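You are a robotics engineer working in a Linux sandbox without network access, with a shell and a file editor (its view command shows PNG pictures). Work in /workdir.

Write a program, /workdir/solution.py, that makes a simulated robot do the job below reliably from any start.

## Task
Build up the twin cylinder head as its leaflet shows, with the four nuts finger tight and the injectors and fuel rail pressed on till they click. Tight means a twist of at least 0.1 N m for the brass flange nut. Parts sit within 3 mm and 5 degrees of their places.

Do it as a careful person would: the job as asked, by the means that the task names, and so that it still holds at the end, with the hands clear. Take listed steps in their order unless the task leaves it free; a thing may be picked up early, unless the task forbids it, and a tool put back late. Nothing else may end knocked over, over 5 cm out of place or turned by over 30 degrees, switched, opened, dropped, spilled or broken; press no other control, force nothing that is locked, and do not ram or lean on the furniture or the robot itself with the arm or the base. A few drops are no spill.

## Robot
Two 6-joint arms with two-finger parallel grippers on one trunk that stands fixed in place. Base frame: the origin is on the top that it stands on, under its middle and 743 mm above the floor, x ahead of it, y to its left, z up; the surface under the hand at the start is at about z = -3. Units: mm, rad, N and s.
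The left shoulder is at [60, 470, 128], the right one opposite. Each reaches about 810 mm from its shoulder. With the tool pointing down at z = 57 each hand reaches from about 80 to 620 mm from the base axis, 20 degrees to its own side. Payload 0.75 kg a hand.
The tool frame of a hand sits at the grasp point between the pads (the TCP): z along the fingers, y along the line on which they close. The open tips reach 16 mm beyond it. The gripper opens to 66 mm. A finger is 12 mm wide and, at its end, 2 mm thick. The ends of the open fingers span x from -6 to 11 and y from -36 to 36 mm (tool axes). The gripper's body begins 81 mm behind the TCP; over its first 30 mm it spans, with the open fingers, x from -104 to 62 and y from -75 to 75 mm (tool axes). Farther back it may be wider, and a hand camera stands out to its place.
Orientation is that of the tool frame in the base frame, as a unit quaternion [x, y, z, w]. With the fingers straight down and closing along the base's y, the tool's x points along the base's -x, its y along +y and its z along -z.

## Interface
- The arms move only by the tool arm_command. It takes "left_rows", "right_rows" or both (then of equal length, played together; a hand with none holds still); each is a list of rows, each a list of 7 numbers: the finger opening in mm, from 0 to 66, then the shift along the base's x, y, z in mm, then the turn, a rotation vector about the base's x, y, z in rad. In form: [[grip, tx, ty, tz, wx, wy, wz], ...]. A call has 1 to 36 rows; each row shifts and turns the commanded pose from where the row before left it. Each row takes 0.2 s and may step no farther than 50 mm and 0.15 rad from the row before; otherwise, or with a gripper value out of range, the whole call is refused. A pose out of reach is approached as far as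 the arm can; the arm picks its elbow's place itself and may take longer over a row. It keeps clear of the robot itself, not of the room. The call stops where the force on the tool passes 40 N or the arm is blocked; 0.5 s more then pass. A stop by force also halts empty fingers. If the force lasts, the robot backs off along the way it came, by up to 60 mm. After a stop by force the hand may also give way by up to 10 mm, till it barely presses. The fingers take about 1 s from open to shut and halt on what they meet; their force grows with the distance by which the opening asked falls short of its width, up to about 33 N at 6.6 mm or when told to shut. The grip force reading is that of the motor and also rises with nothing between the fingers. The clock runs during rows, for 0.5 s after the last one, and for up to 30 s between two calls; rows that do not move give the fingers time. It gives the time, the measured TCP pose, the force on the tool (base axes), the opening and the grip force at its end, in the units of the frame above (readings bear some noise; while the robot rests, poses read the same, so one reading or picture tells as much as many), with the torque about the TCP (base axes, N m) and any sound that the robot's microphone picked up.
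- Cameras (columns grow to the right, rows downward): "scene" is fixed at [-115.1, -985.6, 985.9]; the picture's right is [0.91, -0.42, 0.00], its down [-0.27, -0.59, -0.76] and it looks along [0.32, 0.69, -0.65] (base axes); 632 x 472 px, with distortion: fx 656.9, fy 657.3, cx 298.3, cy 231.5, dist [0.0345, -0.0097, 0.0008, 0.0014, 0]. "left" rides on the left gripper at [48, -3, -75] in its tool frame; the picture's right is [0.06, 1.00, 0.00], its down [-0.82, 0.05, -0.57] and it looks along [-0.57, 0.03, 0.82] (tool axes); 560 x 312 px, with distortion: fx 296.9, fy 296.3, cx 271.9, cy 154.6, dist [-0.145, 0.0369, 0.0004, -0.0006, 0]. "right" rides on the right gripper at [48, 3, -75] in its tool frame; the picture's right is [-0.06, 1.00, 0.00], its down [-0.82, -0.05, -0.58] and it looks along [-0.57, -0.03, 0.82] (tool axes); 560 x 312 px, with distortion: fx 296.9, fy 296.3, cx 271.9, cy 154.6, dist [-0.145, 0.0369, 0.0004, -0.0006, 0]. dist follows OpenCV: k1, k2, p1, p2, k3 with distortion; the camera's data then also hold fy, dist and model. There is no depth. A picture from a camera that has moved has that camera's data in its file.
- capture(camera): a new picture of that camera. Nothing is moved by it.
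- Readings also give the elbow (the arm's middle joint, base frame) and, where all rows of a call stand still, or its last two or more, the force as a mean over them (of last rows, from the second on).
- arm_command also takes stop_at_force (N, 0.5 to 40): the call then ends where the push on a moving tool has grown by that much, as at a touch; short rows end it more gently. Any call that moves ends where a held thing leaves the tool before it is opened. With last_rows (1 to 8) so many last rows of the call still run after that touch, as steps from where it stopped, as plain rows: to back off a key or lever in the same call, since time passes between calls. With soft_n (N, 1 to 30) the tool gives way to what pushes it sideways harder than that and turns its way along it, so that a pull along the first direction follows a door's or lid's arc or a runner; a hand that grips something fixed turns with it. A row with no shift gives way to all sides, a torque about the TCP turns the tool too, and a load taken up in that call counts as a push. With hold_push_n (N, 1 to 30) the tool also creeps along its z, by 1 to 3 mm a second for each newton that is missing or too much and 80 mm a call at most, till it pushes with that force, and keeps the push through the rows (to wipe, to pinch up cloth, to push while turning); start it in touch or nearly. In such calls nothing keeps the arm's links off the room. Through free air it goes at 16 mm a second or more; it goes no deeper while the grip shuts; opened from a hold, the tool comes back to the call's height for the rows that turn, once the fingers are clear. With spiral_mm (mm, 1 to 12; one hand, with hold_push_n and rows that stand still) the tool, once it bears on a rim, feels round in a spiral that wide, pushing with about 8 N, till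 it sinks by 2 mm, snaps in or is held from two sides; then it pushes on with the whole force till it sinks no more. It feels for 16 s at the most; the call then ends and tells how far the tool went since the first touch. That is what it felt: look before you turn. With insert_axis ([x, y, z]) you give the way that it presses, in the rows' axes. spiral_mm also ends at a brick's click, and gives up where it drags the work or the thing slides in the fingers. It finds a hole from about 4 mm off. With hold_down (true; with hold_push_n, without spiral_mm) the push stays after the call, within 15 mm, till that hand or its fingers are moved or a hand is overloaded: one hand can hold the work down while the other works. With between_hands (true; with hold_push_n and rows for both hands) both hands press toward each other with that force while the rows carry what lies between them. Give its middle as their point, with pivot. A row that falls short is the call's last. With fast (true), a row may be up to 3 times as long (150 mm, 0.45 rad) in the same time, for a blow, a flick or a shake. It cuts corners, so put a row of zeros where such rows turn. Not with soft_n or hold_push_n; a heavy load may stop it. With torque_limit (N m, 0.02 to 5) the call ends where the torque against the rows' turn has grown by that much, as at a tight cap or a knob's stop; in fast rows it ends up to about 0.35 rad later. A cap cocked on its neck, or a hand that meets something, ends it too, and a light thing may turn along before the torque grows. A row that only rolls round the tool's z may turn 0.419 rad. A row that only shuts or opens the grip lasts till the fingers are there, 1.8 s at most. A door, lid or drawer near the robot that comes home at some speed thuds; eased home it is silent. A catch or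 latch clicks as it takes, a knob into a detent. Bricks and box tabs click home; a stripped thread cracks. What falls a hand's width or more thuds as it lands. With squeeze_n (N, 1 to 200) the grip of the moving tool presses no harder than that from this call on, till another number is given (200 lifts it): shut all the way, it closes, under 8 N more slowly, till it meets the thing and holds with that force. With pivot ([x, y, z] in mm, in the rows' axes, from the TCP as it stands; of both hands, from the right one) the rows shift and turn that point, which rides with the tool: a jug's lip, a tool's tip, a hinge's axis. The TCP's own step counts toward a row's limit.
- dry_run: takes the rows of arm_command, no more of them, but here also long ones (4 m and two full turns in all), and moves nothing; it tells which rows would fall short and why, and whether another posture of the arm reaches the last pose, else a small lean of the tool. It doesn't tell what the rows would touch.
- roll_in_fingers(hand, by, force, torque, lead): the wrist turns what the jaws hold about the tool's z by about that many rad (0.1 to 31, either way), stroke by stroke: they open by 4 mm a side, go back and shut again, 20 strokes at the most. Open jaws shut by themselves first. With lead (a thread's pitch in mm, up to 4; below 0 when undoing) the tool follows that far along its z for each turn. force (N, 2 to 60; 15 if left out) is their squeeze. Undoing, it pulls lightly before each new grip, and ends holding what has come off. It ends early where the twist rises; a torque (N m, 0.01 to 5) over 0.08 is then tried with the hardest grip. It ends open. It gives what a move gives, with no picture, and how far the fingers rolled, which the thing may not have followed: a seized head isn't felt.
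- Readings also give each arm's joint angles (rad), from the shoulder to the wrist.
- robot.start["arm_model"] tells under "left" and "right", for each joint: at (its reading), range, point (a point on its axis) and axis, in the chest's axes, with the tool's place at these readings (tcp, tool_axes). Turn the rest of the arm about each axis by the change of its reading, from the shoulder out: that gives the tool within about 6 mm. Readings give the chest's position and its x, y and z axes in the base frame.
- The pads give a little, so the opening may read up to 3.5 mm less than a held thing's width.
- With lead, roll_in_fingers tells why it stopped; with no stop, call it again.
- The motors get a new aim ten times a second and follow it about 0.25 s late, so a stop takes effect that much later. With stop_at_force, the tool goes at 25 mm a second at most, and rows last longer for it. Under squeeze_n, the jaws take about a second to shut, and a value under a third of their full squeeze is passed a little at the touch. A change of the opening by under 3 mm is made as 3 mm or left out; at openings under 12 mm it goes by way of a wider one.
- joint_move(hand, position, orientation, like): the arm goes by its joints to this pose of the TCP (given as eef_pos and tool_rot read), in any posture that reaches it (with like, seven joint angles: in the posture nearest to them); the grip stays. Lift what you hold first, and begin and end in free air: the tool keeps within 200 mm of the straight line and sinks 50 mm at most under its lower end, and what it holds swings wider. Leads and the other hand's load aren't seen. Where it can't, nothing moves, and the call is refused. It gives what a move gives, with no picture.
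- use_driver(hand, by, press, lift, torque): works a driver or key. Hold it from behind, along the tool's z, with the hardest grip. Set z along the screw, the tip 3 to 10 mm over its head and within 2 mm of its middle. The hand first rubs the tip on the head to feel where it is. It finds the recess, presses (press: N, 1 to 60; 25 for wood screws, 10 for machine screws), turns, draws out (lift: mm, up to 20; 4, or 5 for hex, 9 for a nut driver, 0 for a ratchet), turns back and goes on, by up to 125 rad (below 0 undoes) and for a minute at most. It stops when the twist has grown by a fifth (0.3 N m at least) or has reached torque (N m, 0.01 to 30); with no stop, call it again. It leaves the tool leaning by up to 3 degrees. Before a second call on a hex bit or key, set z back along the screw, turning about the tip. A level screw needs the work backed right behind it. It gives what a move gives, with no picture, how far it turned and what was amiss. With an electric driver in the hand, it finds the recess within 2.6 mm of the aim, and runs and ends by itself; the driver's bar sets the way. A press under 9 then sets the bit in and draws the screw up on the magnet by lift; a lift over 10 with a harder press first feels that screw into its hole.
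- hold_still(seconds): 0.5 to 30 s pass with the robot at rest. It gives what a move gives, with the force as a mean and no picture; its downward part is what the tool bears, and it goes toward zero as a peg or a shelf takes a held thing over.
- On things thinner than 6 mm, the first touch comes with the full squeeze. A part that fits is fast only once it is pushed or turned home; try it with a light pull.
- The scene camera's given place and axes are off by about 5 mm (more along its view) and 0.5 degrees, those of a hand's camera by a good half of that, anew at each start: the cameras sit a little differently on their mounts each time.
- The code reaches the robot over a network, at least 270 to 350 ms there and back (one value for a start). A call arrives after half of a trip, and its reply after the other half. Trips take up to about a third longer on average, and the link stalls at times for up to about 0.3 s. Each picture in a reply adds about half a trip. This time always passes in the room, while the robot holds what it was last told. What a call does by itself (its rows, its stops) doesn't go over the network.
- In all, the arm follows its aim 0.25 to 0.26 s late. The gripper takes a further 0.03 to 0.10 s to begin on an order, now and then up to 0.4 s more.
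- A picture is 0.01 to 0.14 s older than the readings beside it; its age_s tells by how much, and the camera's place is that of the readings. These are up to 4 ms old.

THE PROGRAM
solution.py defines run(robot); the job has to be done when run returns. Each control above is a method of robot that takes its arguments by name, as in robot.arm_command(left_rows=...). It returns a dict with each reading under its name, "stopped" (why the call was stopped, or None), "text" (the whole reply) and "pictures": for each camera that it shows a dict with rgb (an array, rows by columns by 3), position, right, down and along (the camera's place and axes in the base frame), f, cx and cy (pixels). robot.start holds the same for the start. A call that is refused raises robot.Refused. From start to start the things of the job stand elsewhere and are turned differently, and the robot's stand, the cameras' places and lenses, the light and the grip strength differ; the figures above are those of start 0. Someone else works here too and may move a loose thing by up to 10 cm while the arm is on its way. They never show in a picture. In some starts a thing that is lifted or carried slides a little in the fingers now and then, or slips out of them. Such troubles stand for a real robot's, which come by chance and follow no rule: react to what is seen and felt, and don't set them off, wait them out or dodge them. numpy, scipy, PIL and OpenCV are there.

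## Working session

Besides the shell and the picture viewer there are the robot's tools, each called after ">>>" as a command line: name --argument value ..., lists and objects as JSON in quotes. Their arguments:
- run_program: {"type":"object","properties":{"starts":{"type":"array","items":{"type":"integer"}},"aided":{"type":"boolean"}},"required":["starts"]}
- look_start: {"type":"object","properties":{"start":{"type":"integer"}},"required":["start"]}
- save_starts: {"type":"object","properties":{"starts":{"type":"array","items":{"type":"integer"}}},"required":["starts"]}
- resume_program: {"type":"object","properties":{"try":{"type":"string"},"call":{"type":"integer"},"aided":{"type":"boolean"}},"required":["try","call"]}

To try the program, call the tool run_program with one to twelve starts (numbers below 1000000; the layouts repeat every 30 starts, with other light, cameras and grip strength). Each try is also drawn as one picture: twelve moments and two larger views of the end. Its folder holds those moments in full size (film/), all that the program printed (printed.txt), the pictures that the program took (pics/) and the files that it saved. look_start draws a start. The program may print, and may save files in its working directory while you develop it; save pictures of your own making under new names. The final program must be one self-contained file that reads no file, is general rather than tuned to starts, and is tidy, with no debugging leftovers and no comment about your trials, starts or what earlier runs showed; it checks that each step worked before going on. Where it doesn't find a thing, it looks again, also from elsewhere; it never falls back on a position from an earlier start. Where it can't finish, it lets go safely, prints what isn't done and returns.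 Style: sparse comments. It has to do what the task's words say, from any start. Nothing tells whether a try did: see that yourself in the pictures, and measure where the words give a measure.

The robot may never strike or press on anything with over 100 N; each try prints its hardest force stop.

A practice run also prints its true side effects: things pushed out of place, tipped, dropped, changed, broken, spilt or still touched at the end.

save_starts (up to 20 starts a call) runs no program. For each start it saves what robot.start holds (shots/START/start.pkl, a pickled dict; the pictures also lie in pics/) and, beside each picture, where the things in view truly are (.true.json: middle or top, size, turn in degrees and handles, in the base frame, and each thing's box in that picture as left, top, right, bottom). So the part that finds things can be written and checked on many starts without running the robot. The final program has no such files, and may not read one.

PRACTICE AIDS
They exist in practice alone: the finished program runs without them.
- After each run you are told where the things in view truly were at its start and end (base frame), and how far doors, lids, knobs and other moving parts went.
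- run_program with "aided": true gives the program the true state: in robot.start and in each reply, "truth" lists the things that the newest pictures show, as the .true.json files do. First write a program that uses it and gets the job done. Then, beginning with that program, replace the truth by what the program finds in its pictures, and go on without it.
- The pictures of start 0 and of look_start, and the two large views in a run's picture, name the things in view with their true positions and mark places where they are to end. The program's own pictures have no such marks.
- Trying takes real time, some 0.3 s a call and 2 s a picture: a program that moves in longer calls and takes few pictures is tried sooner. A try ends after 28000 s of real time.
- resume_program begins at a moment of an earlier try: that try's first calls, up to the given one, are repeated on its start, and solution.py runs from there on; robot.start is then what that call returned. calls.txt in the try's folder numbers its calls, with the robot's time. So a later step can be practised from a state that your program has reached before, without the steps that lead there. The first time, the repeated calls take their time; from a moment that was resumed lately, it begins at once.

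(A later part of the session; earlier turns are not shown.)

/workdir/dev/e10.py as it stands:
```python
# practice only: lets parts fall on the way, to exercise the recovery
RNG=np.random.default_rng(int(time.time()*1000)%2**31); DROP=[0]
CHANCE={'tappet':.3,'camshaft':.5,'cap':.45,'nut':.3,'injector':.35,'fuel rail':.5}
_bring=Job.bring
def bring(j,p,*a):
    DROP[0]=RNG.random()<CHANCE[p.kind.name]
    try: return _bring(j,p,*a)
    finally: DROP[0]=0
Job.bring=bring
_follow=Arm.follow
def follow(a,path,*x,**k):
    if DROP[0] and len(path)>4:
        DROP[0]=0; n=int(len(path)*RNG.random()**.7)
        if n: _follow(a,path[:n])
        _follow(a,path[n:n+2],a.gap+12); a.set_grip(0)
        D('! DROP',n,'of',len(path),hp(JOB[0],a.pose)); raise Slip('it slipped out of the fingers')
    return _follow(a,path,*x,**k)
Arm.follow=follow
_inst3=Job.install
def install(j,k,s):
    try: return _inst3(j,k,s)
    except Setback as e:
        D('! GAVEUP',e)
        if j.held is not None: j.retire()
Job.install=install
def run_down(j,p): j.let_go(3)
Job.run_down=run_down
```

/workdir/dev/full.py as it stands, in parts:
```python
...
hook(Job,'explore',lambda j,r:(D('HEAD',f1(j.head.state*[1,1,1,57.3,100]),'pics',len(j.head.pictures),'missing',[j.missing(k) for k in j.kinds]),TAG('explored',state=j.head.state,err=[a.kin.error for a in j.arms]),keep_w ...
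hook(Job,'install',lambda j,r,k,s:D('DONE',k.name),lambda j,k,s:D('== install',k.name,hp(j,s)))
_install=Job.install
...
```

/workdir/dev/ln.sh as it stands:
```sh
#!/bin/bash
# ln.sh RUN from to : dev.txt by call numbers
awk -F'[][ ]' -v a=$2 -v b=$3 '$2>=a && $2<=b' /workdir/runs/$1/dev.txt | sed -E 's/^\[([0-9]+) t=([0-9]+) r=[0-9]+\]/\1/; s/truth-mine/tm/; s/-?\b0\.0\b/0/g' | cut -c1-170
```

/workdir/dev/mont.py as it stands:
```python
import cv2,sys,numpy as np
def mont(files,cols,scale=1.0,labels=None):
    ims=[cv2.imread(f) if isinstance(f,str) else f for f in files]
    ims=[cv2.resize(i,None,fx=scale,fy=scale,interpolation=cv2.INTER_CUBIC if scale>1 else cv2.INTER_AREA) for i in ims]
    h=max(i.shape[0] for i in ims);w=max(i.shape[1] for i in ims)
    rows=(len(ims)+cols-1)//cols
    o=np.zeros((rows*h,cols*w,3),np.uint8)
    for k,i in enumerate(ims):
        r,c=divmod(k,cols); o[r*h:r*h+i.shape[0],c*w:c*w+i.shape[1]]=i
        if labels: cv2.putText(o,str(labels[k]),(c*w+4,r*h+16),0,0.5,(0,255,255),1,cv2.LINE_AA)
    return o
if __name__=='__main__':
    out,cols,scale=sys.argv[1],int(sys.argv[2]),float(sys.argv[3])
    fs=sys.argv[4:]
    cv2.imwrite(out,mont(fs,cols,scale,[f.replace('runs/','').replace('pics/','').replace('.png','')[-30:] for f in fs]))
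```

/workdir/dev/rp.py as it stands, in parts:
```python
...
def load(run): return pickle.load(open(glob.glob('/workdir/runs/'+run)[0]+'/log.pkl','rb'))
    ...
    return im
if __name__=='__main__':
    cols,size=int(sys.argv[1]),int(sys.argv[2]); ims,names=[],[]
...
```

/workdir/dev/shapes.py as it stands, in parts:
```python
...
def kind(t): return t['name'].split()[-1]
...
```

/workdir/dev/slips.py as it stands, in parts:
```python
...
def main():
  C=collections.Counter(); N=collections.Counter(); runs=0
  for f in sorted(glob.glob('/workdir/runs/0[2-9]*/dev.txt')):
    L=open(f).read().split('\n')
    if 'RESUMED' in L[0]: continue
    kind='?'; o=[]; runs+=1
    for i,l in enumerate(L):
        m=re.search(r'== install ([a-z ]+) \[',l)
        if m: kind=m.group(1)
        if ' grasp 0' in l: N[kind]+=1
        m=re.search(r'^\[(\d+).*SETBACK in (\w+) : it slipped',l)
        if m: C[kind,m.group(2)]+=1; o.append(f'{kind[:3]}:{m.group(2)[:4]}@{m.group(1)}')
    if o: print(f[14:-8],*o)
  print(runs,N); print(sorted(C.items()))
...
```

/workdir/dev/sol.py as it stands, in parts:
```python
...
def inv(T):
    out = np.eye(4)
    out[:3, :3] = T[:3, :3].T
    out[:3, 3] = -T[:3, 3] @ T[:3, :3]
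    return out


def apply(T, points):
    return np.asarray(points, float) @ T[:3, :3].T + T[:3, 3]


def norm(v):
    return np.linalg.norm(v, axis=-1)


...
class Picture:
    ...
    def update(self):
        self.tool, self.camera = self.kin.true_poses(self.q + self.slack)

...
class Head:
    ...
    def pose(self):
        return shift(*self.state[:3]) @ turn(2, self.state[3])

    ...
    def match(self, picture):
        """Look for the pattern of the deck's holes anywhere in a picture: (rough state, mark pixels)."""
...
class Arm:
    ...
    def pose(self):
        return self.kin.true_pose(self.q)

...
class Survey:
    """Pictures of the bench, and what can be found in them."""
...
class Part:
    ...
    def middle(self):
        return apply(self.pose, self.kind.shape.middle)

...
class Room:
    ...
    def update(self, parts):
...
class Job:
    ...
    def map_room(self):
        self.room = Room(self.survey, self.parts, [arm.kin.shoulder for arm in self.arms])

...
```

```bash
cd /workdir && python3 dev/sm.py 041 | sed 's/travel : it slipped out of the fingers//g; s/it wasn.t where it should be/gone/g; s/\[[0-9]* \]//g'
```

```text
041_start153 [355.8 -12.6 78.9 -2.1 105.0] pics 28 missing [0, 0, 0, 0, 0, 0]
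 82 tap: R3g3 m.57/z2/r1(0) | 104 tap: L1g3 118! heard thud 119! DROP 22 of 30 [2.3 13.1 107.8]  seek0 L1g3 m.51/z2/r1(0) | 155 tap: L0g0 ~ m.37/z2/r1(0) | 178 tap: R178g13s [181 spot : gone] seek0 R10g0s [244 grasp : the fingers didn't close on it ] R12g0s R13g0s [263 grasp : the fingers didn't close on it ] R18g0s R15g0s R17g3s R15g0s R16g0s R15g0s R17g0s R15g0s [285 spot : gone] seek0 R32g12s [343 spot : gone] seek0 L186g12s L198g12s [400 spot : gone] seek0 L23g1s L23g2s [468 grasp : the fingers didn't close on it ] R26g2s [485 grasp : the fingers didn't close on it ] [489 install : tappet: the fingers didn't cl] 489! GAVEUP tappet fingers didnt close on it squarely | 489 cam: L6g31 506! DROP 23 of 67 [35.4 148.5 193.3]  seek0 L51g113s L50g123s 533! heard thud 534! DROP 36 of 46 [-256.8 172.7 147.8]  seek0 L3g30 560! heard thud 561! DROP 7 of 29 [-232.9 149.9 147.1]  seek0 L9g34 L4g30 ~ ~ 599F ~ 608F ~ 618F ~ 623F [625 lower : it wouldn't go into its place] L10g35 648! DROP 25 of 27 [-12.4 39.4 107.9]  m.09/z1/r21(29) [658 inspect : gone] seek0 L13g35 L18g40s 681! heard thud 682! DROP 22 of 27 [-222.5 215.8 25.8]  seek0 L5g31 ~ ~ ~ 719F ~ ~ 730F ~ ~ ~ 746F ~ ~ 757F [759 lower : it wouldn't go into its place] L8g30 783! heard thud 784! DROP 3 of 23 [-226.9 199.4 113.2]  [789 install : camshaft: it slipped out of t] 789! GAVEUP camshaft it slipped out of fingers | 789 cap: L0g20 m.58/z-1/r1(0) | 813 cap: R0g20 m.53/z-0/r0(0) | 841 nut: L0g0 | 869 nut: R8g0s L0g0 903! heard thud 904! DROP 14 of 24 [-47.4 20.8 80.7]  seek0 R8g0s 930! heard thud 931! DROP 7 of 38 [100.6 -98.2 99.2]  seek0 R8g0s 961! heard thud 962! DROP 26 of 30 [-216.0 -65.5 -23.5]  seek0 L0g0 | 1001 nut: R1g0 R0g0 | 1035 nut: [1035 choose : it is out of reach] [1035 choose : it is out of reach] [1035 choose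 : it is out of reach] [1035 choose : it is out of reach] [1035 choose : it is out of reach] [1035 choose : it is out of reach] [1035 choose : it is out of reach] [1035 choose : it is out of reach] [1035 install : nut: it is out of reach] 1035! GAVEUP nut it is out of reach | 1035 inj: R15g134s L3g4 snap m.50/z1/r4(0) | 1091 inj: L23g136s [1093 spot : gone] seek0 L27g128s 1118! heard thud 1119! DROP 42 of 50 [-74.4 -45.0 153.9]  m.11/z-0/r106(149) [1128 inspect : gone] seek0 R23g276s [1190 grasp : the fingers didn't close on it ] R26g277s [1196 spot : gone] seek0 R32g93s R32g92s R171g93s [1258 spot : gone] seek0 R36g93s R34g45s [1319 spot : gone] seek0 R39g93s R33g276s R33g165s [1380 spot : gone] seek1 [1435 choose : it wasn't found] [1435 install : injector: it wasn't found] 1435! GAVEUP injector it wasnt found | 1435 fue: R14g65 m.70/z3/r0(0) snap m.73/z2/r0(0) end 1472 t3495 r2859
041_start154 [310.6 -17.1 80.8 -5.9 101.8] pics 29 missing [0, 0, 0, 0, 0, 0]
 82 tap: L2g5 ~ m.57/z9/r9(9) [108 inspect : it doesn't sit right] R10g0s R2g0 m.56/z1/r1(0) | 155 tap: L1g3 171! heard thud 172! DROP 24 of 45 [8.0 127.1 126.0]  seek0 L1g2 199! heard thud 200! DROP 7 of 59 [201.9 243.6 97.8]  seek0 L2g2 ~ m.50/z1/r1(0) | 234 tap: L2g2 246!   6 (left ) held thing left tool  seek0 L2g2 267! heard thud 268! DROP 10 of 22 [123.0 125.6 100.9]  seek0 L2g2 ~ ~ ~ ~ 299F ~ ~ ~ 308F [310 lower : it wouldn't go into its place] 313!   19 (left ) held thing left tool  L4g3 [319 spot : gone] seek0 L23g10s L24g10s [333 spot : gone] seek0 L28g11s [390 spot : gone] seek0 L18g4 ~ ~ ~ 471F ~ ~ ~ 481F [483 lower : it wouldn't go into its place] 489!   4 (left ) force on tool passed its limit at 48  L22g5 [494 spot : gone] [498 install : tappet: it wasn't where it sh] 498! GAVEUP tappet it wasnt where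 it should be | 498 tap: seek0 L5g2 m.77/z1/r0(0) | 531 cam: L6g36 L6g37 549!   7 (left ) held thing left tool  seek0 L17g16s L28g6s L27g6s L16g21s L2g34 L2g33 626! DROP 30 of 38 [-31.8 72.4 151.1]  seek0 L40g77s 655! DROP 19 of 22 [-220.7 92.3 -1.2]  seek0 L30g3s L19g21s L25g6s L16g21s L2g34 L2g33 748! heard thud 749! DROP 18 of 37 [-143.1 99.3 158.5]  seek0 R27g63s L12g51s [773 pick : the fingers didn't get round it] L13g48s L33g5s 791!   5 (left ) held thing left tool [791 pick : it slipped out of the fingers] L33g5s [798 spot : gone] seek0 L19g16s L23g21s 832! heard thud 833! DROP 29 of 40 [-229.9 122.4 147.7]  [838 install : camshaft: it slipped out of t] 838! GAVEUP camshaft it slipped out of fingers | 838 cap: R7g20s L0g20 876! DROP 14 of 15 [1.3 95.3 105.8]  m.29/z3/r7(90) [884 inspect : gone] seek0 R11g23s 909! heard thud 910! DROP 12 of 23 [-122.3 6.7 92.9]  seek0 L369g4s 922!   20 (left ) force on tool passed its limit at 60 [922 travel : the arm was blocked] L374g2s 927!   15 (left ) force on tool passed its limit at 52 [927 travel : the arm was blocked] L377g5s 932!   35 (left ) force on tool passed its limit at 14 [932 travel : the arm was blocked] L383g4s 937!   34 (left ) force on tool passed its limit at 67 [937 travel : the arm was blocked] L386g5s 942!   35 (left ) force on tool passed its limit at 93 [942 travel : the arm was blocked] L390g2s 947!   35 (left ) force on tool passed its limit at 55 [947 travel : the arm was blocked] [951 install : cap: the arm was blocked] 951! GAVEUP cap arm was blocked | 951 cap: L369g2s 952!   14 (left ) force on tool passed its limit at 11 [952 travel : the arm was blocked] L374g4s 957!   15 (left ) force on tool passed its limit at 52 [957 travel : the arm was blocked] L377g5s 962!   35 (left ) force on tool passed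 its limit at 73 [962 travel : the arm was blocked] L383g2s 967!   34 (left ) force on tool passed its limit at 18 [967 travel : the arm was blocked] L386g5s 972!   34 (left ) force on tool passed its limit at 10 [972 travel : the arm was blocked] L390g4s 977!   34 (left ) force on tool passed its limit at 57 [977 travel : the arm was blocked] L395g5s 982!   35 (left ) force on tool passed its limit at 88 [982 travel : the arm was blocked] L399g2s 987!   35 (left ) force on tool passed its limit at 31 [987 travel : the arm was blocked] [991 install : cap: the arm was blocked] 991! GAVEUP cap arm was blocked | 991 nut: L1g0 | 1014 nut: R7g0s L0g0 | 1060 nut: R2g0 | 1083 nut: R10g4s 1099! heard thud 1100! DROP 35 of 54 [157.3 -305.8 77.7]  seek0 R261g6s R225g6s [1121 pick : the fingers didn't get round it] R228g6s R230g6s R232g6s [1137 pick : the fingers didn't get round it] R256g6s [1150 pick : the fingers didn't get round it] R244g6s R240g6s [1172 grasp : the fingers didn't close on it ] R237g6s R233g6s R268g6s [1188 pick : the fingers didn't get round it] R275g6s [1200 pick : the fingers didn't get round it] R285g6s [1212 pick : the fingers didn't get round it] [1216 install : nut: the fingers didn't get r] 1216! GAVEUP nut fingers didnt get round it | 1216 inj: R15g134s 1230! heard thud, thud 1231! DROP 36 of 46 [-80.3 38.0 203.2]  m.10/z18/r6(96) [1239 inspect : gone] seek0 L27g59s [1248 spot : gone] seek0 L31g129s [1272 spot : gone] seek0 L37g40s R5g3 1332! DROP 22 of 23 [-79.6 43.6 40.2]  m.39/z2/r6(0) [1340 inspect : it doesn't sit right] L6g2 snap m.66/z1/r1(0) | 1368 inj: L163g197s L162g139s L163g197s 1379!   5 (left ) force on tool passed its limit at 54  1380!   5 (left ) force on tool passed its limit at 52  1381!   5 (left ) force on tool passed its limit at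 52  [1381 pick : the fingers didn't get round it] L162g213s L164g210s L168g211s L167g213s [1400 pick : the fingers didn't get round it] L166g155s L173g85s L174g84s L161g209s L159g241s L151g243s L157g243s [1422 spot : gone] seek0 L75g154s L136g94s L171g156s L90g60s 1493!   1 (left ) force on tool passed its limit at 40  [1493 pick : the arm was blocked] L167g85s L144g143s [1508 pick : the fingers didn't get round it] L149g142s L168g116s R41g58s R49g58s [1550 grasp : the fingers didn't close on it ] R47g58s [1565 grasp : the fingers didn't close on it ] R49g157s R45g58s [1592 install : injector: the fingers didn't ] 1592! GAVEUP injector fingers didnt close on it squarel | 1592 fue: R7g63 m.69/z3/r0(0) snap m.79/z2/r0(0) end 1631 t3761 r3486
041_start155 [335.0 41.0 84.0 -0.2 106.6] pics 29 missing [0, 0, 0, 0, 0, 0]
 82 tap: L1g2 m.62/z2/r0(0) | 107 tap: L0g0 m.41/z2/r1(0) | 132 tap: L0g0 [136 spot : gone] seek0 L3g0 m.46/z1/r1(0) | 167 tap: L3g4 m.39/z1/r1(0) | 195 cam: L23g45s L15g43 210! heard thud 211! DROP 28 of 50 [1.0 113.5 213.4]  seek0 L13g20s 280! DROP 1 of 10 [201.5 375.0 -5.5]  L13g20s 299! DROP 7 of 11 [107.0 338.6 -4.0]  seek0 L2g35 325! heard thud 326! DROP 15 of 26 [63.8 127.0 141.0]  seek0 L49g2s L28g6s 374! DROP 3 of 30 [80.9 350.5 56.7]  seek0 L25g19s L28g6s 404! DROP 26 of 30 [-52.2 320.2 7.1]  seek0 L18g18s L2g39 m.44/z-1/r2(2) | 464 cap: R8g20s L0g20 497! DROP 7 of 17 [-69.0 -23.7 77.6]  seek0 L0g20 521! heard thud 522! DROP 6 of 16 [-116.1 44.7 68.7]  seek0 L0g20 m.57/z-1/r1(0) | 558 cap: R3g25 m.69/z-1/r1(0) | 582 nut: L0g1 596! DROP 14 of 19 [-34.1 76.8 87.9]  seek0 R8g0s L0g0 639! heard thud 640! DROP 6 of 25 [-143.0 -65.8 62.2]  seek0 R8g0s 666! heard thud 667! DROP 8 of 29 [39.8 -224.6 46.8]  seek0 R8g0s L0g0 | 717 nut: R9g0s R10g2s 733! DROP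 25 of 27 [-169.3 -78.5 -36.1]  seek0 [744 choose : it is out of reach] [744 choose : it is out of reach] [744 choose : it is out of reach] [744 choose : it is out of reach] [744 choose : it is out of reach] [744 choose : it is out of reach] [744 choose : it is out of reach] [744 install : nut: it is out of reach] 744! GAVEUP nut it is out of reach | 744 nut: [744 choose : it is out of reach] [744 choose : it is out of reach] [744 choose : it is out of reach] [744 choose : it is out of reach] [744 choose : it is out of reach] [744 choose : it is out of reach] [744 choose : it is out of reach] [744 choose : it is out of reach] [744 install : nut: it is out of reach] 744! GAVEUP nut it is out of reach | 744 nut: [744 choose : it is out of reach] [744 choose : it is out of reach] [744 choose : it is out of reach] [744 choose : it is out of reach] [744 choose : it is out of reach] [744 choose : it is out of reach] [744 choose : it is out of reach] [744 choose : it is out of reach] [744 install : nut: it is out of reach] 744! GAVEUP nut it is out of reach | 744 inj: R13g132s 759! DROP 42 of 43 [-84.9 36.9 34.0]  m.10/z3/r158(None) [768 inspect : gone] seek0 L23g95s 788! DROP 14 of 35 [-117.2 58.7 143.0]  seek0 L21g142s L12g139s 829! DROP 55 of 57 [-82.4 47.5 32.7]  m.06/z6/r6(None) [837 inspect : gone] seek0 L12g139s 857! heard thud 858! DROP 16 of 44 [-94.1 42.5 83.4]  seek0 L15g68s [882 grasp : the fingers didn't close on it ] L19g96s ~ L5g2 L24g3 929! heard thud 930! DROP 11 of 42 [-80.7 57.6 93.9]  seek0 R24g157s 968! heard thud 969! DROP 9 of 40 [83.1 -127.7 96.4]  seek0 R18g131s 993! heard thud 994! DROP 5 of 48 [42.0 -253.5 126.1]  [998 install : injector: it slipped out of t] 998! GAVEUP injector it slipped out of fingers | 998 inj: seek0 R14g139s R12g137s R13g131s [1012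 spot : gone] seek0 R15g211s ~ ~ 1042F ~ ~ 1052F ~ ~ 1064F ~ ~ ~ 1075F [1077 lower : it wouldn't go into its place] R17g134s R15g134s [1099 grasp : the fingers didn't close on it ] R20g99s 1115! heard thud 1116! DROP 5 of 39 [15.8 -266.0 128.7]  seek0 R17g211s 1138! DROP 4 of 42 [-65.3 -269.8 102.2]  seek0 R17g208s ~ L5g2 L6g2 1187! heard thud 1188! DROP 26 of 31 [-78.5 -44.0 85.7]  m.00/z5/r8(None) [1196 inspect : gone] seek0 L22g127s ~ L5g2 ~ snap m.75/z0/r2(None) | 1259 fue: L12g73 m.79/z3/r1(None) snap m.84/z2/r0(None) end 1297 t3045 r2648
041_start157 [342.1 58.5 77.9 2.5 106.8] pics 28 missing [0, 0, 0, 0, 0, 0]
 82 tap: L1g1 m.47/z1/r1(0) | 109 tap: L1g1 ~ m.33/z1/r0(0) | 133 tap: L2g4 ~ m.24/z-0/r1(0) | 156 tap: L3g5 ~ m.33/z1/r1(0) | 179 cam: L2g43 193! heard thud 194! DROP 20 of 48 [51.5 151.5 214.1]  seek0 L2g31 m.66/z-1/r1(0) | 245 cap: R10g20s [250 spot : gone] seek0 L9g25 272!   6 (left ) held thing left tool [272 pick : it slipped out of the fingers] L9g25 288!   6 (left ) held thing left tool [288 pick : it slipped out of the fingers] L9g25 m.64/z-1/r0(0) | 320 cap: R4g24 ~ m.65/z-0/r1(0) | 350 nut: L0g0 | 373 nut: L0g0 | 402 nut: R0g0 | 432 nut: L13g0s 445! heard thud 446! DROP 18 of 38 [-38.7 -3.7 100.5]  seek0 [457 choose : it is out of reach] [457 choose : it is out of reach] [457 choose : it is out of reach] [457 choose : it is out of reach] [457 choose : it is out of reach] [457 choose : it is out of reach] [457 choose : it is out of reach] [457 install : nut: it is out of reach] 457! GAVEUP nut it is out of reach | 457 inj: R14g137s L2g4 snap m.44/z1/r2(0) | 511 inj: R16g132s 524! heard thud 525! DROP 14 of 46 [103.4 -230.4 111.4]  seek0 R17g136s 548! DROP 48 of 50 [-81.1 -30.7 25.1]  m.07/z16/r8(0) [556 inspect : gone] seek0 L15g83s [573 grasp : the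 fingers didn't close on it ] L22g83s [585 grasp : the fingers didn't close on it ] R24g100s L23g151s L24g99s L23g151s L24g99s ~ L7g2 R7g3 R28g220s ~ L7g0 L27g281s R19g130s L7g0 snap m.69/z1/r0(0) | 685 fue: L13g66s 695! heard thud 696! DROP 19 of 30 [-196.2 46.4 50.2]  seek0 L11g69 m.77/z2/r0(0) snap m.74/z0/r0(0) end 744 t1636 r1417
041_start158 [345.6 -135.9 68.6 4.4 95.4] pics 26 missing [0, 0, 0, 0, 0, 0]
 80 tap: R0g1 m.54/z1/r1(0) | 105 tap: L7g0s R0g0 141! heard thud 142! DROP 8 of 22 [-146.8 72.8 67.3]  seek0 R0g0 m.64/z2/r0(0) | 181 tap: L8g0s R0g0 m.59/z1/r0(0) | 225 tap: L8g0s R0g0 m.53/z1/r1(0) | 272 cam: L8g41s 286! DROP 27 of 34 [-213.8 195.9 61.2]  seek0 R4g30 [313 grasp : the fingers didn't close on it ] L10g41s R5g31 336! heard thud 337! DROP 52 of 57 [-18.8 40.1 138.3]  m.11/z5/r23(84) [346 inspect : gone] seek0 R6g42 m.55/z-1/r2(2) | 384 cap: R0g20 397! heard thud 398! DROP 4 of 20 [5.8 -253.1 69.9]  seek0 R0g20 421! DROP 16 of 27 [51.0 -33.0 103.6]  seek0 R0g20 443! DROP 17 of 23 [35.2 23.3 114.9]  seek0 R372g3s 457!   6 (right ) force on tool passed its limit at 40 [457 travel : the arm was blocked] R377g0s 463!   36 (right ) arm was blocked ( on something outs [463 travel : the arm was blocked] 464! right wrist leant on something, up to 9 N  465! right wrist leant on something, up to 4 N  466!   5 (right ) force on tool passed its limit at 43 [466 let_go : the arm was blocked] R381g42s 467!   33 (right ) force on tool passed its limit at 4 [467 travel : the arm was blocked] R384g3s 473!   29 (right ) force on tool passed its limit at 4 [473 travel : the arm was blocked] R387g47s 482!   3 (right ) force on tool passed its limit at 54 [482 pick : the arm was blocked] [486 install : cap: the arm was blocked] 486! GAVEUP cap arm was blocked | 486 cap: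 R372g3s 491!   2 (right ) force on tool passed its limit at 64 [491 pick : the arm was blocked] R367g0s 498!   7 (right ) force on tool passed its limit at 42 [498 travel : the arm was blocked] 501!   4 (right ) force on tool passed its limit at 52 [501 let_go : the arm was blocked] R371g7s 504!   9 (right ) force on tool passed its limit at 54 [504 travel : the arm was blocked] R376g0s 511!   10 (right ) force on tool passed its limit at 4 [511 travel : the arm was blocked] 514!   4 (right ) force on tool passed its limit at 50 [514 let_go : the arm was blocked] R380g7s 517!   13 (right ) force on tool passed its limit at 4 [517 travel : the arm was blocked] R385g0s 524!   9 (right ) force on tool passed its limit at 42 [524 travel : the arm was blocked] R389g7s 531!   12 (right ) force on tool passed its limit at 5 [531 travel : the arm was blocked] R393g47s 538!   14 (right ) force on tool passed its limit at 4 [538 travel : the arm was blocked] [542 install : cap: the arm was blocked] 542! GAVEUP cap arm was blocked | 542 nut: R0g0 | 567 nut: R0g0 | 592 nut: R0g0 | 616 nut: R5g0 | 640 inj: R14g137s 656! heard thud, thud 657! DROP 33 of 45 [-71.5 13.3 168.0]  seek0 R14g134s ~ R2g2 704! heard thud 705! DROP 21 of 59 [-81.3 38.5 119.5]  m.07/z12/r7(70) [713 inspect : gone] seek0 R15g136s R15g124s R15g136s R15g124s R15g127s R14g139s R15g127s R14g139s R15g127s R14g139s [759 grasp : the fingers didn't close on it ] R17g78s R17g127s R18g127s R17g78s [784 grasp : the fingers didn't close on it ] R19g43s ~ ~ ~ ~ 817F ~ ~ ~ 832F ~ ~ ~ 843F ~ ~ 854F [856 lower : it wouldn't go into its place] R23g136s [879 grasp : the fingers didn't close on it ] R23g99s R23g155s ~ ~ ~ 909F ~ ~ ~ 919F ~ ~ 928F ~ ~ 939F [941 lower : it wouldn't go into its place] R26g79s [960 grasp : the fingers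 didn't close on it ] [964 install : injector: the fingers didn't ] 964! GAVEUP injector fingers didnt close on it squarel | 964 inj: R14g139s R15g136s R14g124s R15g129s R14g129s [976 spot : gone] seek0 R16g124s R17g141s R17g122s R17g141s [1006 grasp : the fingers didn't close on it ] R19g267s R20g264s ~ R8g3 R26g55s R7g3 snap m.59/z0/r1(0) | 1099 fue: R4g67 m.75/z2/r0(0) snap m.84/z1/r0(0) end 1137 t2781 r2381
041_start159 [371.3 -113.7 76.2 6.8 96.5] pics 27 missing [0, 0, 0, 0, 0, 0]
 82 tap: R0g0 ~ ~ m.43/z1/r1(0) | 115 tap: R0g0 127! DROP 0 of 13 [-176.7 82.3 16.0]  seek0 R0g0 m.59/z1/r0(0) | 163 tap: L8g0s R0g0 196! heard thud 197! DROP 10 of 21 [-75.5 115.3 109.1]  seek0 R0g0 ~ m.49/z1/r0(0) | 239 tap: L11g3s R0g0 ~ m.51/z2/r1(0) | 285 cam: L8g41s 299! heard thud 300! DROP 19 of 30 [-202.8 184.4 110.9]  seek0 L8g41s 328! DROP 1 of 7 [-200.4 154.4 7.2]  seek0 L8g41s 357! DROP 6 of 7 [-241.2 120.2 -0.5]  seek0 R0g41 378!   6 (right ) held thing left tool [378 pick : it slipped out of the fingers] R0g41 R1g40 398!   30 (right ) held thing left tool, heard thud  seek0 R0g40 [457 spot : gone] seek1 [512 choose : it wasn't found] seek0 R6g35 [564 spot : gone] [568 install : camshaft: it wasn't where it ] 568! GAVEUP camshaft it wasnt where it should be | 568 cap: R1g20 580! DROP 8 of 27 [142.7 -246.4 22.5]  seek0 R2g22 ~ ~ m.52/z-1/r0(0) | 615 cap: R344g0s 616!   32 (right ) force on tool passed its limit at 4 [616 travel : the arm was blocked] R349g3s 621!   35 (right ) force on tool passed its limit at 5 [621 travel : the arm was blocked] R353g0s 626!   35 (right ) force on tool passed its limit at 5 [626 travel : the arm was blocked] R356g7s 631!   33 (right ) force on tool passed its limit at 4 [631 travel : the arm was blocked] R362g0s 637!   6 (right ) force on tool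 passed its limit at 45 [637 travel : the arm was blocked] R365g3s 642!   35 (right ) force on tool passed its limit at 5 [642 travel : the arm was blocked] R369g7s 647!   13 (right ) force on tool passed its limit at 4 [647 travel : the arm was blocked] R373g2s 653!   5 (right ) force on tool passed its limit at 40 [653 travel : the arm was blocked] [657 install : cap: the arm was blocked] 657! GAVEUP cap arm was blocked | 657 nut: R0g0 | 687 nut: R1g0 | 712 nut: R4g0 | 738 nut: R4g0 R1g1 | 766 inj: R14g139s 785!   1 (right ) force on tool passed its limit at 40 [785 lower : the arm was blocked] R18g155s 818!   7 (right ) force on tool passed its limit at 42 ~ ~ 821F 831!   2 (right ) force on tool passed its limit at 47 ~ ~ 833F 842!   6 (right ) force on tool passed its limit at 42 ~ ~ 845F 855!   3 (right ) force on tool passed its limit at 47 ~ ~ ~ 859F [861 lower : it wouldn't go into its place] R19g136s R18g136s 885! DROP 33 of 52 [-27.4 -79.9 163.3]  seek0 R18g139s ~ R5g2 R6g4 944! heard thud 945! DROP 48 of 57 [-79.6 36.0 107.2]  m.07/z15/r6(90) [953 inspect : gone] seek0 R21g211s 977!   1 (right ) force on tool passed its limit at 51 [979 grasp : the fingers didn't close on it ] R21g141s [987 spot : gone] seek0 R20g139s 1011! heard thud, thud 1012! DROP 30 of 45 [-38.9 -12.2 219.1]  seek0 R27g211s 1041! DROP 31 of 32 [-85.5 38.6 16.4]  m.09/z3/r121(90) [1049 inspect : gone] [1049 install : injector: it slipped out of t] 1049! GAVEUP injector it slipped out of fingers | 1049 inj: seek0 R24g143s R14g132s R3g2 snap m.57/z1/r1(0) | 1129 fue: R4g67 R5g67 1148! DROP 39 of 42 [-86.9 -3.9 59.7]  m.08/z-1/r0(180) [1157 inspect : gone] seek0 R336g7s 1166!   25 (right ) force on tool passed its limit at 4 [1166 travel : the arm was blocked] R339g6s 1172!   4 (right ) force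 on tool passed its limit at 42 [1172 travel : the arm was blocked] R345g7s 1178!   4 (right ) force on tool passed its limit at 44 [1178 travel : the arm was blocked] R348g6s 1184!   5 (right ) force on tool passed its limit at 41 [1184 travel : the arm was blocked] R354g7s 1190!   3 (right ) force on tool passed its limit at 40 [1190 travel : the arm was blocked] R357g6s 1196!   5 (right ) force on tool passed its limit at 42 [1196 travel : the arm was blocked] R363g4s 1201!   6 (right ) force on tool passed its limit at 48 [1201 travel : the arm was blocked] [1205 install : fuel rail: the arm was blocke] 1205! GAVEUP fuel rail arm was blocked end 1206 t2872 r2568
```

```bash
cd /workdir
cat > dev/ck.py <<'EOF'
# offline: job_at('041_start154',call)
import sys; sys.path.insert(0,'/workdir/dev')
import sol,io,time,pickle
from rp import *
def thaw(data,shared):
    class U(pickle.Unpickler):
        def persistent_load(s,k): return shared[k] if k in shared else getattr(sol,k[1:])
    return U(io.BytesIO(data)).load()
_W={}
def job_at(run,n):
    if run not in _W:
        _W.clear(); CK=pickle.load(open(f'/workdir/runs/{run}/ckpt.pkl','rb')); c=next(iter(CK.values()))
        j=Job.__new__(Job); w=thaw(open(c['world'],'rb').read(),{}); j.head=w['head']; j.arms=[Arm.__new__(Arm) for _ in range(2)]
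        for a,k in zip(j.arms,w['kins']): a.kin=k
        j.survey=Survey(j.head,w['pictures']); j.kinds=[k(j.head.size) for k in (Tappet,Camshaft,Cap,Nut,Injector,Rail)]
        sh={**{f'k{i}':k for i,k in enumerate(j.kinds)},**{f'a{i}':a for i,a in enumerate(j.arms)}}
        j.parts=thaw(w['parts'],sh); j.phantoms=[]; j.failures=[]; j.room=None; j.map_room(); _W[run]=CK,j,sh
    CK,j,sh=_W[run]; c=CK[min(k for k in CK if k>=n)]
    for a,s in zip(j.arms,c['arms']): a.__dict__.update(s)
    j.arm=j.arms[c['arm']]; j.__dict__.update(thaw(c['rest'],sh)); j.room.update(j.parts); return j
def parts(j,name=''):
    for p in j.parts:
        if name in p.kind.name: print(' ',p.kind.name,p.middle.round(),'z-axis',p.pose[:3,2],'x up',p.pose[2,0].round(2),'seat' if p.seat is not None else '')
def truths(L,n,name):
    tr=next(L[i][2]['truth'] for i in range(n,0,-1) if L[i] and any(name in t['name'] for t in L[i][2].get('truth') or []))
    for t in tr:
        if name in t['name']: print('  true',t['centre'],'tilt',t['tilt'],'yaw',t['yaw'])
EOF
cat > /tmp/t.py <<'EOF'
import sys; sys.path.insert(0,'/workdir/dev')
from ck import *
for run,n,name in ('041_start154',921,'cap'),('041_start158',456,'cap'),('041_start159',615,'ca'),('041_start159',1165,'rail'),('041_start155',744,'nut'),('041_start157',457,'nut'),('041_start153',1035,'nut'):
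    j=job_at(run,n); print(run,n,j.head.state[:3]); parts(j,name); truths(load(run),n,name)
EOF
python3 /tmp/t.py
```

```text
041_start154 921 [310.56 -17.11  80.77]
  cap [217. 149.   8.] z-axis [ 0.  0. -1.] x up -0.0 
  cap [118.   2.   8.] z-axis [0.87 0.49 0.  ] x up -0.0 
  true [123.0, 4.0, 8.0] tilt 90 yaw 29.0
  true [223.0, 152.0, 8.0] tilt 90 yaw 112.0
041_start158 456 [ 345.63 -135.85   68.57]
  cap [ 532. -248.    0.] z-axis [-1.   -0.08 -0.  ] x up -0.0 
  cap [271.  64.   0.] z-axis [ 0.07 -1.   -0.  ] x up 0.0 
  true [528.0, -253.0, 1.0] tilt 90 yaw 7.0
  true [545.0, -215.0, 1.0] tilt 0 yaw 1.0
041_start159 615 [ 371.32 -113.67   76.24]
  cap [361. -23. 112.] z-axis [-0. -0.  1.] x up -0.0 seat
  cap [ 494. -455.    7.] z-axis [-0.94 -0.35 -0.  ] x up -0.0 
  true [270.0, -71.0, 67.0] tilt 33 yaw -32.0
  true [489.0, -455.0, 8.0] tilt 90 yaw -160.0
  true [358.0, -24.0, 113.0] tilt 0 yaw 97.0
041_start159 1165 [ 371.32 -113.67   76.24]
  fuel rail [ 241. -154.   12.] z-axis [ 0.  0. -1.] x up -0.0 
  true [237.0, -155.0, 13.0] tilt 180 yaw -80.0
041_start155 744 [335.    40.96  83.96]
  nut [255. 198.   5.] z-axis [-0. -0. -1.] x up -0.0 
  nut [ 114. -109.    5.] z-axis [ 0.  0. -1.] x up 0.0 
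  nut [310. 140. 175.] z-axis [-0.01 -0.01  1.  ] x up 0.01 seat
  nut [149. -57.   5.] z-axis [-0. -0. -1.] x up 0.0 
  true [256.0, 197.0, 4.0] tilt 180 yaw -158.0
  true [157.0, -46.0, 126.0] tilt 1 yaw 121.0
  true [430.0, -298.0, 4.0] tilt 0 yaw 105.0
  true [520.0, -237.0, 4.0] tilt 0 yaw -49.0
041_start157 457 [342.1   58.53  77.9 ]
  nut [366. 161. 167.] z-axis [-0. -0.  1.] x up 0.0 seat
  nut [313. 157. 167.] z-axis [-0. -0.  1.] x up 0.0 seat
  nut [323. -44. 171.] z-axis [-0. -0.  1.] x up -0.0 seat
  nut [196. 177.  -1.] z-axis [ 0. -0. -1.] x up 0.0 
  true [364.0, 161.0, 142.0] tilt 0 yaw 164.0
  true [315.0, 159.0, 142.0] tilt 0 yaw -20.0
  true [197.0, 179.0, 0.0] tilt 99 yaw -53.0
  true [324.0, -43.0, 142.0] tilt 0 yaw 89.0
041_start153 1035 [355.77 -12.59  78.86]
  nut [334.  87. 171.] z-axis [-0.  0.  1.] x up -0.0 seat
  nut [277.  -8.  48.] z-axis [-0. -0. -1.] x up 0.0 
  nut [ 330. -111.  169.] z-axis [0.   0.01 1.  ] x up 0.01 seat
  nut [383.  86. 168.] z-axis [ 0. -0.  1.] x up 0.0 seat
  true [335.0, 86.0, 140.0] tilt 0 yaw -84.0
  true [327.0, -112.0, 140.0] tilt 0 yaw -156.0
  true [383.0, 84.0, 140.0] tilt 0 yaw -139.0
  true [277.0, -10.0, 48.0] tilt 0 yaw -127.0
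```

```bash
cd /workdir && dev/ln.sh 041_start153 118 290 | grep -v "feel\|press" | cut -c1-190 | grep -v "^1[3-7][0-9]" | head -40; python3 dev/rp.py 4 300 041_start153 181 236 238 244 
```

```text
118   ! {'heard': 'thud'}
119 ! DROP 22 of 30 [2.3 13.1 107.8]
119 SETBACK in travel : it slipped out of the fingers
181 SETBACK in spot : it wasn't where it should be
191  found 0.49@165,-40/0 0.47@371,-351/0 0.45@352,-82/1 0.41@467,-231/-0 0.39@367,116/-0 0.37@398,99/-0
202  found 0.50@164,-40/0 0.47@345,-73/1 0.47@23,-616/0 0.44@377,-362/0 0.41@470,-312/-0 0.41@467,-231/-0
235  found 0.50@430,529/-0 0.49@161,-37/0 0.48@359,-69/1 0.48@490,153/-0 0.47@23,-616/0 0.40@445,153/0
235 seek tappet [393.0 -165.8 68.2] missing 0 [358.6 -69.0 92.2] up 1.0
235 plan right cost 10 grip 0 from [358.6 -69.0 92.2] (6.0, 0, 0) stage [150.0 25.0 -5.6]
237  spot 0.46 [-3.0 0.7 0.1] z 84.5 tm [-3.6 -7.7 -16.3] tilt 0 yaw -115.0
239  spot 0.37 [0.2 1.7 -0.5] z 84.0 tm [-3.8 -9.4 -15.8] tilt 0 yaw -115.0
244 SETBACK in grasp : the fingers didn't close on it squarely
248 plan right cost 12 grip 0 from [355.8 -66.6 91.8] (6.0, 0, 0) stage [150.0 25.0 -5.6]
251  spot 0.42 [2.2 -12.1 -0.1] z 83.9 tm [-5.0 2.8 -15.7] tilt 0 yaw -116.0
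251 plan right cost 13 grip 0 from [358.0 -78.8 91.7] (6.0, 0, 0) stage [150.0 25.0 -5.6]
253  spot 0.39 [-4.2 -2.7 -0.1] z 83.8 tm [-0.8 5.4 -15.6] tilt 0 yaw -116.0
255  spot 0.28 [-2.2 -1.8 -0.4] z 83.4 tm [1.4 7.2 -15.2] tilt 0 yaw -116.0
263 SETBACK in grasp : the fingers didn't close on it squarely
267 plan right cost 18 grip 0 from [351.6 -83.2 91.2] (6.0, 0, 0) stage [150.0 25.0 -5.6]
269  spot 0.41 [4.0 13.5 0.1] z 83.5 tm [-2.6 -6.3 -15.3] tilt 0 yaw -116.0
269 plan right cost 15 grip 0 from [355.6 -69.7 91.3] (6.0, 0, 0) stage [150.0 25.0 -5.6]
272  spot 0.39 [3.5 -7.7 0.1] z 83.6 tm [-6.1 1.5 -15.3] tilt 0 yaw -116.0
272 plan right cost 17 grip 3 from [359.1 -77.5 91.3] (6.0, 0, 0) stage [150.0 25.0 -5.6]
274  spot 0.34 [-7.6 11.3 -0.1] z 83.5 tm [1.5 -9.9 -15.2] tilt 0 yaw -116.0
274 plan right cost 15 grip 0 from [351.5 -66.1 91.2] (6.0, 0, 0) stage [150.0 25.0 -5.6]
277  spot 0.33 [7.7 -9.1 -0.1] z 83.4 tm [-6.3 -0.8 -15.1] tilt 0 yaw -116.0
277 plan right cost 16 grip 0 from [359.3 -75.2 91.1] (6.0, 0, 0) stage [150.0 25.0 -5.6]
279  spot 0.42 [-8.0 6.4 0.1] z 83.4 tm [1.7 -7.1 -15.2] tilt 0 yaw -116.0
279 plan right cost 15 grip 0 from [351.3 -68.9 91.2] (6.0, 0, 0) stage [150.0 25.0 -5.6]
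281  spot 0.42 [-2.7 -9.5 -0.2] z 83.2 tm [4.5 2.4 -15.0] tilt 0 yaw -116.0
281 plan right cost 17 grip 0 from [348.5 -78.4 91.0] (6.0, 0, 0) stage [150.0 25.0 -5.6]
283  spot 0.40 [4.3 9.7 0] z 83.3 tm [0.2 -7.3 -15.0] tilt 0 yaw -116.0
283 plan right cost 15 grip 0 from [352.8 -68.7 91.0] (6.0, 0, 0) stage [150.0 25.0 -5.6]
285 SETBACK in spot : it wasn't where it should beTraceback (most recent call last):
  File "/workdir/dev/rp.py", line 28, in <module>
    p=pic(L,int(a)); names.append(a+' '+p.info['tag'])
  File "/workdir/dev/rp.py", line 14, in pic
    name,args,r,info=L[i]; d=dict(r['pictures'][args['camera']]); d['rgb']=cv2.imdecode(d['rgb'],1)[...,::-1]
                                                ~~~~^^^^^^^^^^
KeyError: 'camera'
```

```bash
cd /workdir && cat > dev/drops.py <<'EOF'
# where dropped parts came to lie; caches the pictures of the following seek
import sys; sys.path.insert(0,'/workdir/dev')
from rp import *
import re,os
def cases(pat):
    out=[]; os.makedirs('/workdir/cache/drops',exist_ok=True)
    for f in sorted(glob.glob('/workdir/runs/'+pat+'*/dev.txt')):
        run=f.split('/')[-2]; cf=f'/workdir/cache/drops/{run}.pkl'; txt=open(f).read()
        if not os.path.exists(f[:-7]+'ckpt.pkl') or 'RESUMED' in txt[:99] or '] seek' not in txt: continue
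        if not os.path.exists(cf):
            L=load(run); S=[]; last=0; known={}
            for l in txt.split('\n'):
                m=re.match(r'\[(\d+) .*?\] *(.*)',l)
                if not m: continue
                n,t=int(m[1]),m[2]
                if t.startswith('== install'): kind=t[11:].split(' [')[0]
                if t.startswith('SETBACK') or t.startswith('== inst'): last,why=n,t
                if t.startswith('seek'):
                    caps=[i for i in range(last+1,n+1) if L[i][0]=='capture']; tr=[]
                    for i in caps:
                        for x in L[i][2].get('truth') or []:
                            if x['name'].endswith(kind) and all(norm(np.subtract(x['centre'],y['centre']))>8 for y in tr): tr.append(x)
                    S.append(dict(run=run,kind=kind,n0=caps[0]-1,n=n,why=why,truth=tr,pics={i:L[i] for i in caps}))
            pickle.dump(S,open(cf,'wb'))
        out+=pickle.load(open(cf,'rb'))
    return out
def lost(c,j):
    mine=[p.middle-[0,0,28*(p.seat is not None and 'nut' in c['kind'] and p.middle[2]>j.head.pose[2,3]+75)] for p in j.parts if p.kind.name==c['kind']]
    T=list(c['truth'])
    for m in mine:
        d=[norm(t['centre']-m) for t in T]
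        if d and min(d)<22: T.pop(int(np.argmin(d)))
    return T
if __name__=='__main__':
    from ck import job_at
    prev=None
    for c in cases(sys.argv[1]):
        j=job_at(c['run'],c['n0']); T=lost(c,j); n=len(j.parts); j=job_at(c['run'],c['n']); p=j.parts[-1] if len(j.parts)>n else None
        if not T: print(c['run'][-3:],c['n'],c['kind'][:3],'no truth',len(c['pics'])); continue
        t=min(T,key=lambda t:norm(t['centre']-p.middle)) if p else T[0]
        h=apply(inv(j.head.pose),np.array(t['centre']))/j.head.size
        tilt=np.degrees(np.arccos(p.pose[2,2].clip(-1,1))) if p else -1
        ok=p and norm(t['centre']-p.middle)<16 and abs(tilt-t['tilt'])<20
        print(c['run'][-3:],c['n'],c['kind'][:3],h.round().astype(int),'tilt',t['tilt'],'pics',len(c['pics']),'ok' if ok else f'BAD {norm(t["centre"]-p.middle):.0f} {tilt:.0f}' if p else 'none')
EOF
time python3 dev/drops.py 041 | awk '{printf "%s; ", $0} NR%3==0{print ""}' | sed 's/  */ /g'
```

```text
153 130 tap [ 2 55 9] tilt 129 pics 3 BAD 180 90; 153 235 tap [ 0 57 9] tilt 117 pics 24 BAD 116 0; 153 340 tap [ 0 57 9] tilt 117 pics 24 BAD 472 90; 
153 396 tap [ 0 57 9] tilt 117 pics 24 BAD 186 90; 153 454 tap [ 0 57 9] tilt 117 pics 24 BAD 44 0; 153 517 cam [ 79 130 -54] tilt 13 pics 3 ok; 
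153 547 cam [-237 159 -58] tilt 38 pics 3 ok; 153 573 cam [-240 153 -58] tilt 23 pics 3 ok; 153 665 cam [-1 36 34] tilt 29 pics 3 BAD 9 4; 
153 694 cam [-221 190 -58] tilt 38 pics 3 ok; 153 915 nut [-75 0 -29] tilt 0 pics 3 BAD 2 180; 153 942 nut [ 120 -122 -74] tilt 0 pics 3 ok; 
153 973 nut [-217 -62 -74] tilt 0 pics 3 ok; 153 1104 inj [203 122 -71] tilt 90 pics 3 ok; 153 1179 inj [-84 -87 -36] tilt 149 pics 24 BAD 26 90; 
153 1251 inj [-82 -88 -36] tilt 148 pics 24 BAD 24 90; 153 1314 inj [-82 -88 -36] tilt 148 pics 24 BAD 24 90; 153 1373 inj [-82 -88 -36] tilt 148 pics 24 BAD 24 90; 
153 1435 inj [-82 -88 -36] tilt 148 pics 24 none; 154 183 tap [-82 90 -56] tilt 180 pics 3 BAD 11 90; 154 211 tap [217 260 -68] tilt 0 pics 3 ok; 
154 256 tap [222 258 -68] tilt 0 pics 3 ok; 154 278 tap [123 183 -65] tilt 165 pics 3 BAD 8 0; 154 329 tap [169 236 -65] tilt 90 pics 3 ok; 
154 387 tap [169 236 -65] tilt 90 pics 24 BAD 388 90; 154 445 tap [-82 90 -56] tilt 180 pics 24 BAD 8 0; 154 505 tap [-73 122 -56] tilt 0 pics 3 ok; 
154 561 cam [-46 192 -51] tilt 141 pics 3 BAD 17 110; 154 639 cam [-214 -32 -54] tilt 109 pics 3 ok; 154 667 cam [-214 77 -58] tilt 157 pics 3 ok; 
154 760 cam [-167 -17 -30] tilt 139 pics 3 BAD 15 100; 154 810 cam [-169 -30 -52] tilt 146 pics 3 BAD 10 120; 154 891 cap [-103 156 -71] tilt 90 pics 3 BAD 7 180; 
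154 921 cap [-185 2 -71] tilt 90 pics 3 ok; 154 1110 nut [ 189 -213 -73] tilt 92 pics 3 ok; 154 1246 inj [205 165 -69] tilt 90 pics 3 ok; 
154 1269 inj [-66 150 -63] tilt 96 pics 8 ok; 154 1293 inj [-66 150 -63] tilt 96 pics 8 ok; 154 1477 inj [-69 152 -64] tilt 98 pics 24 ok; 
155 146 tap [ 76 267 -68] tilt 0 pics 3 ok; 155 266 cam [261 386 -59] tilt 42 pics 24 ok; 155 310 cam [156 341 -59] tilt 46 pics 3 ok; 
155 337 cam [ 55 143 -55] tilt 170 pics 3 ok; 155 385 cam [107 343 -59] tilt 157 pics 3 ok; 155 415 cam [-71 316 -59] tilt 149 pics 3 ok; 
155 508 cap [-187 37 -72] tilt 0 pics 3 ok; 155 533 cap [-158 43 -72] tilt 0 pics 3 ok; 155 607 nut [-75 146 -75] tilt 180 pics 3 ok; 
155 651 nut no truth 3; 155 677 nut no truth 3; 155 744 nut no truth 3; 
155 775 inj no truth 3; 155 799 inj no truth 3; 155 844 inj no truth 3; 
155 869 inj no truth 3; 155 952 inj no truth 8; 155 980 inj no truth 3; 
155 1005 inj no truth 3; 155 1023 inj no truth 3; 155 1126 inj no truth 3; 
155 1148 inj no truth 3; 155 1203 inj no truth 3; 157 215 cam [181 401 -57] tilt 38 pics 8 ok; 
157 261 cap [146 -69 -71] tilt 0 pics 3 ok; 157 457 nut [-131 119 -73] tilt 99 pics 3 BAD 2 180; 157 535 inj [ 183 -282 -70] tilt 90 pics 3 ok; 
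157 563 inj [-147 0 -67] tilt 70 pics 3 ok; 157 707 fue [-184 34 -69] tilt 97 pics 3 ok; 158 153 tap [-281 59 -67] tilt 0 pics 3 ok; 
158 298 cam [-203 225 -57] tilt 5 pics 3 ok; 158 353 cam [-2 11 36] tilt 84 pics 3 ok; 158 408 cap [ -4 -263 -71] tilt 0 pics 3 ok; 
158 431 cap [ 182 -135 -71] tilt 90 pics 3 ok; 158 454 cap [202 -99 -71] tilt 0 pics 3 BAD 391 90; 158 668 inj [-182 -59 -70] tilt 90 pics 3 ok; 
158 720 inj [-205 57 -67] tilt 70 pics 3 BAD 5 90; 158 987 inj [-194 46 -67] tilt 70 pics 3 BAD 5 90; 159 138 tap [-181 78 -67] tilt 0 pics 3 ok; 
159 208 tap [-126 153 -67] tilt 0 pics 3 ok; 159 312 cam [-180 215 -57] tilt 9 pics 3 ok; 159 340 cam [-184 205 -57] tilt 9 pics 3 ok; 
159 369 cam [-243 139 -57] tilt 5 pics 3 ok; 159 454 cam [-99 56 -10] tilt 33 pics 24 BAD 13 1; 159 512 cam [-99 56 -10] tilt 33 pics 24 none; 
159 561 cam [-99 56 -10] tilt 33 pics 24 BAD 8 5; 159 590 cap [ 79 -366 -71] tilt 90 pics 3 ok; 159 907 inj [ 10 -428 -71] tilt 90 pics 8 ok; 
159 960 inj [-127 72 -68] tilt 90 pics 3 ok; 159 997 inj [ 126 -143 -71] tilt 90 pics 3 ok; 159 1023 inj [141 -85 -71] tilt 90 pics 3 ok; 
159 1056 inj [-91 24 -25] tilt 90 pics 3 ok; 159 1164 fue [-143 -26 -66] tilt 180 pics 3 ok; 
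real	0m26.408s
user	0m27.631s
sys	0m0.578s
```

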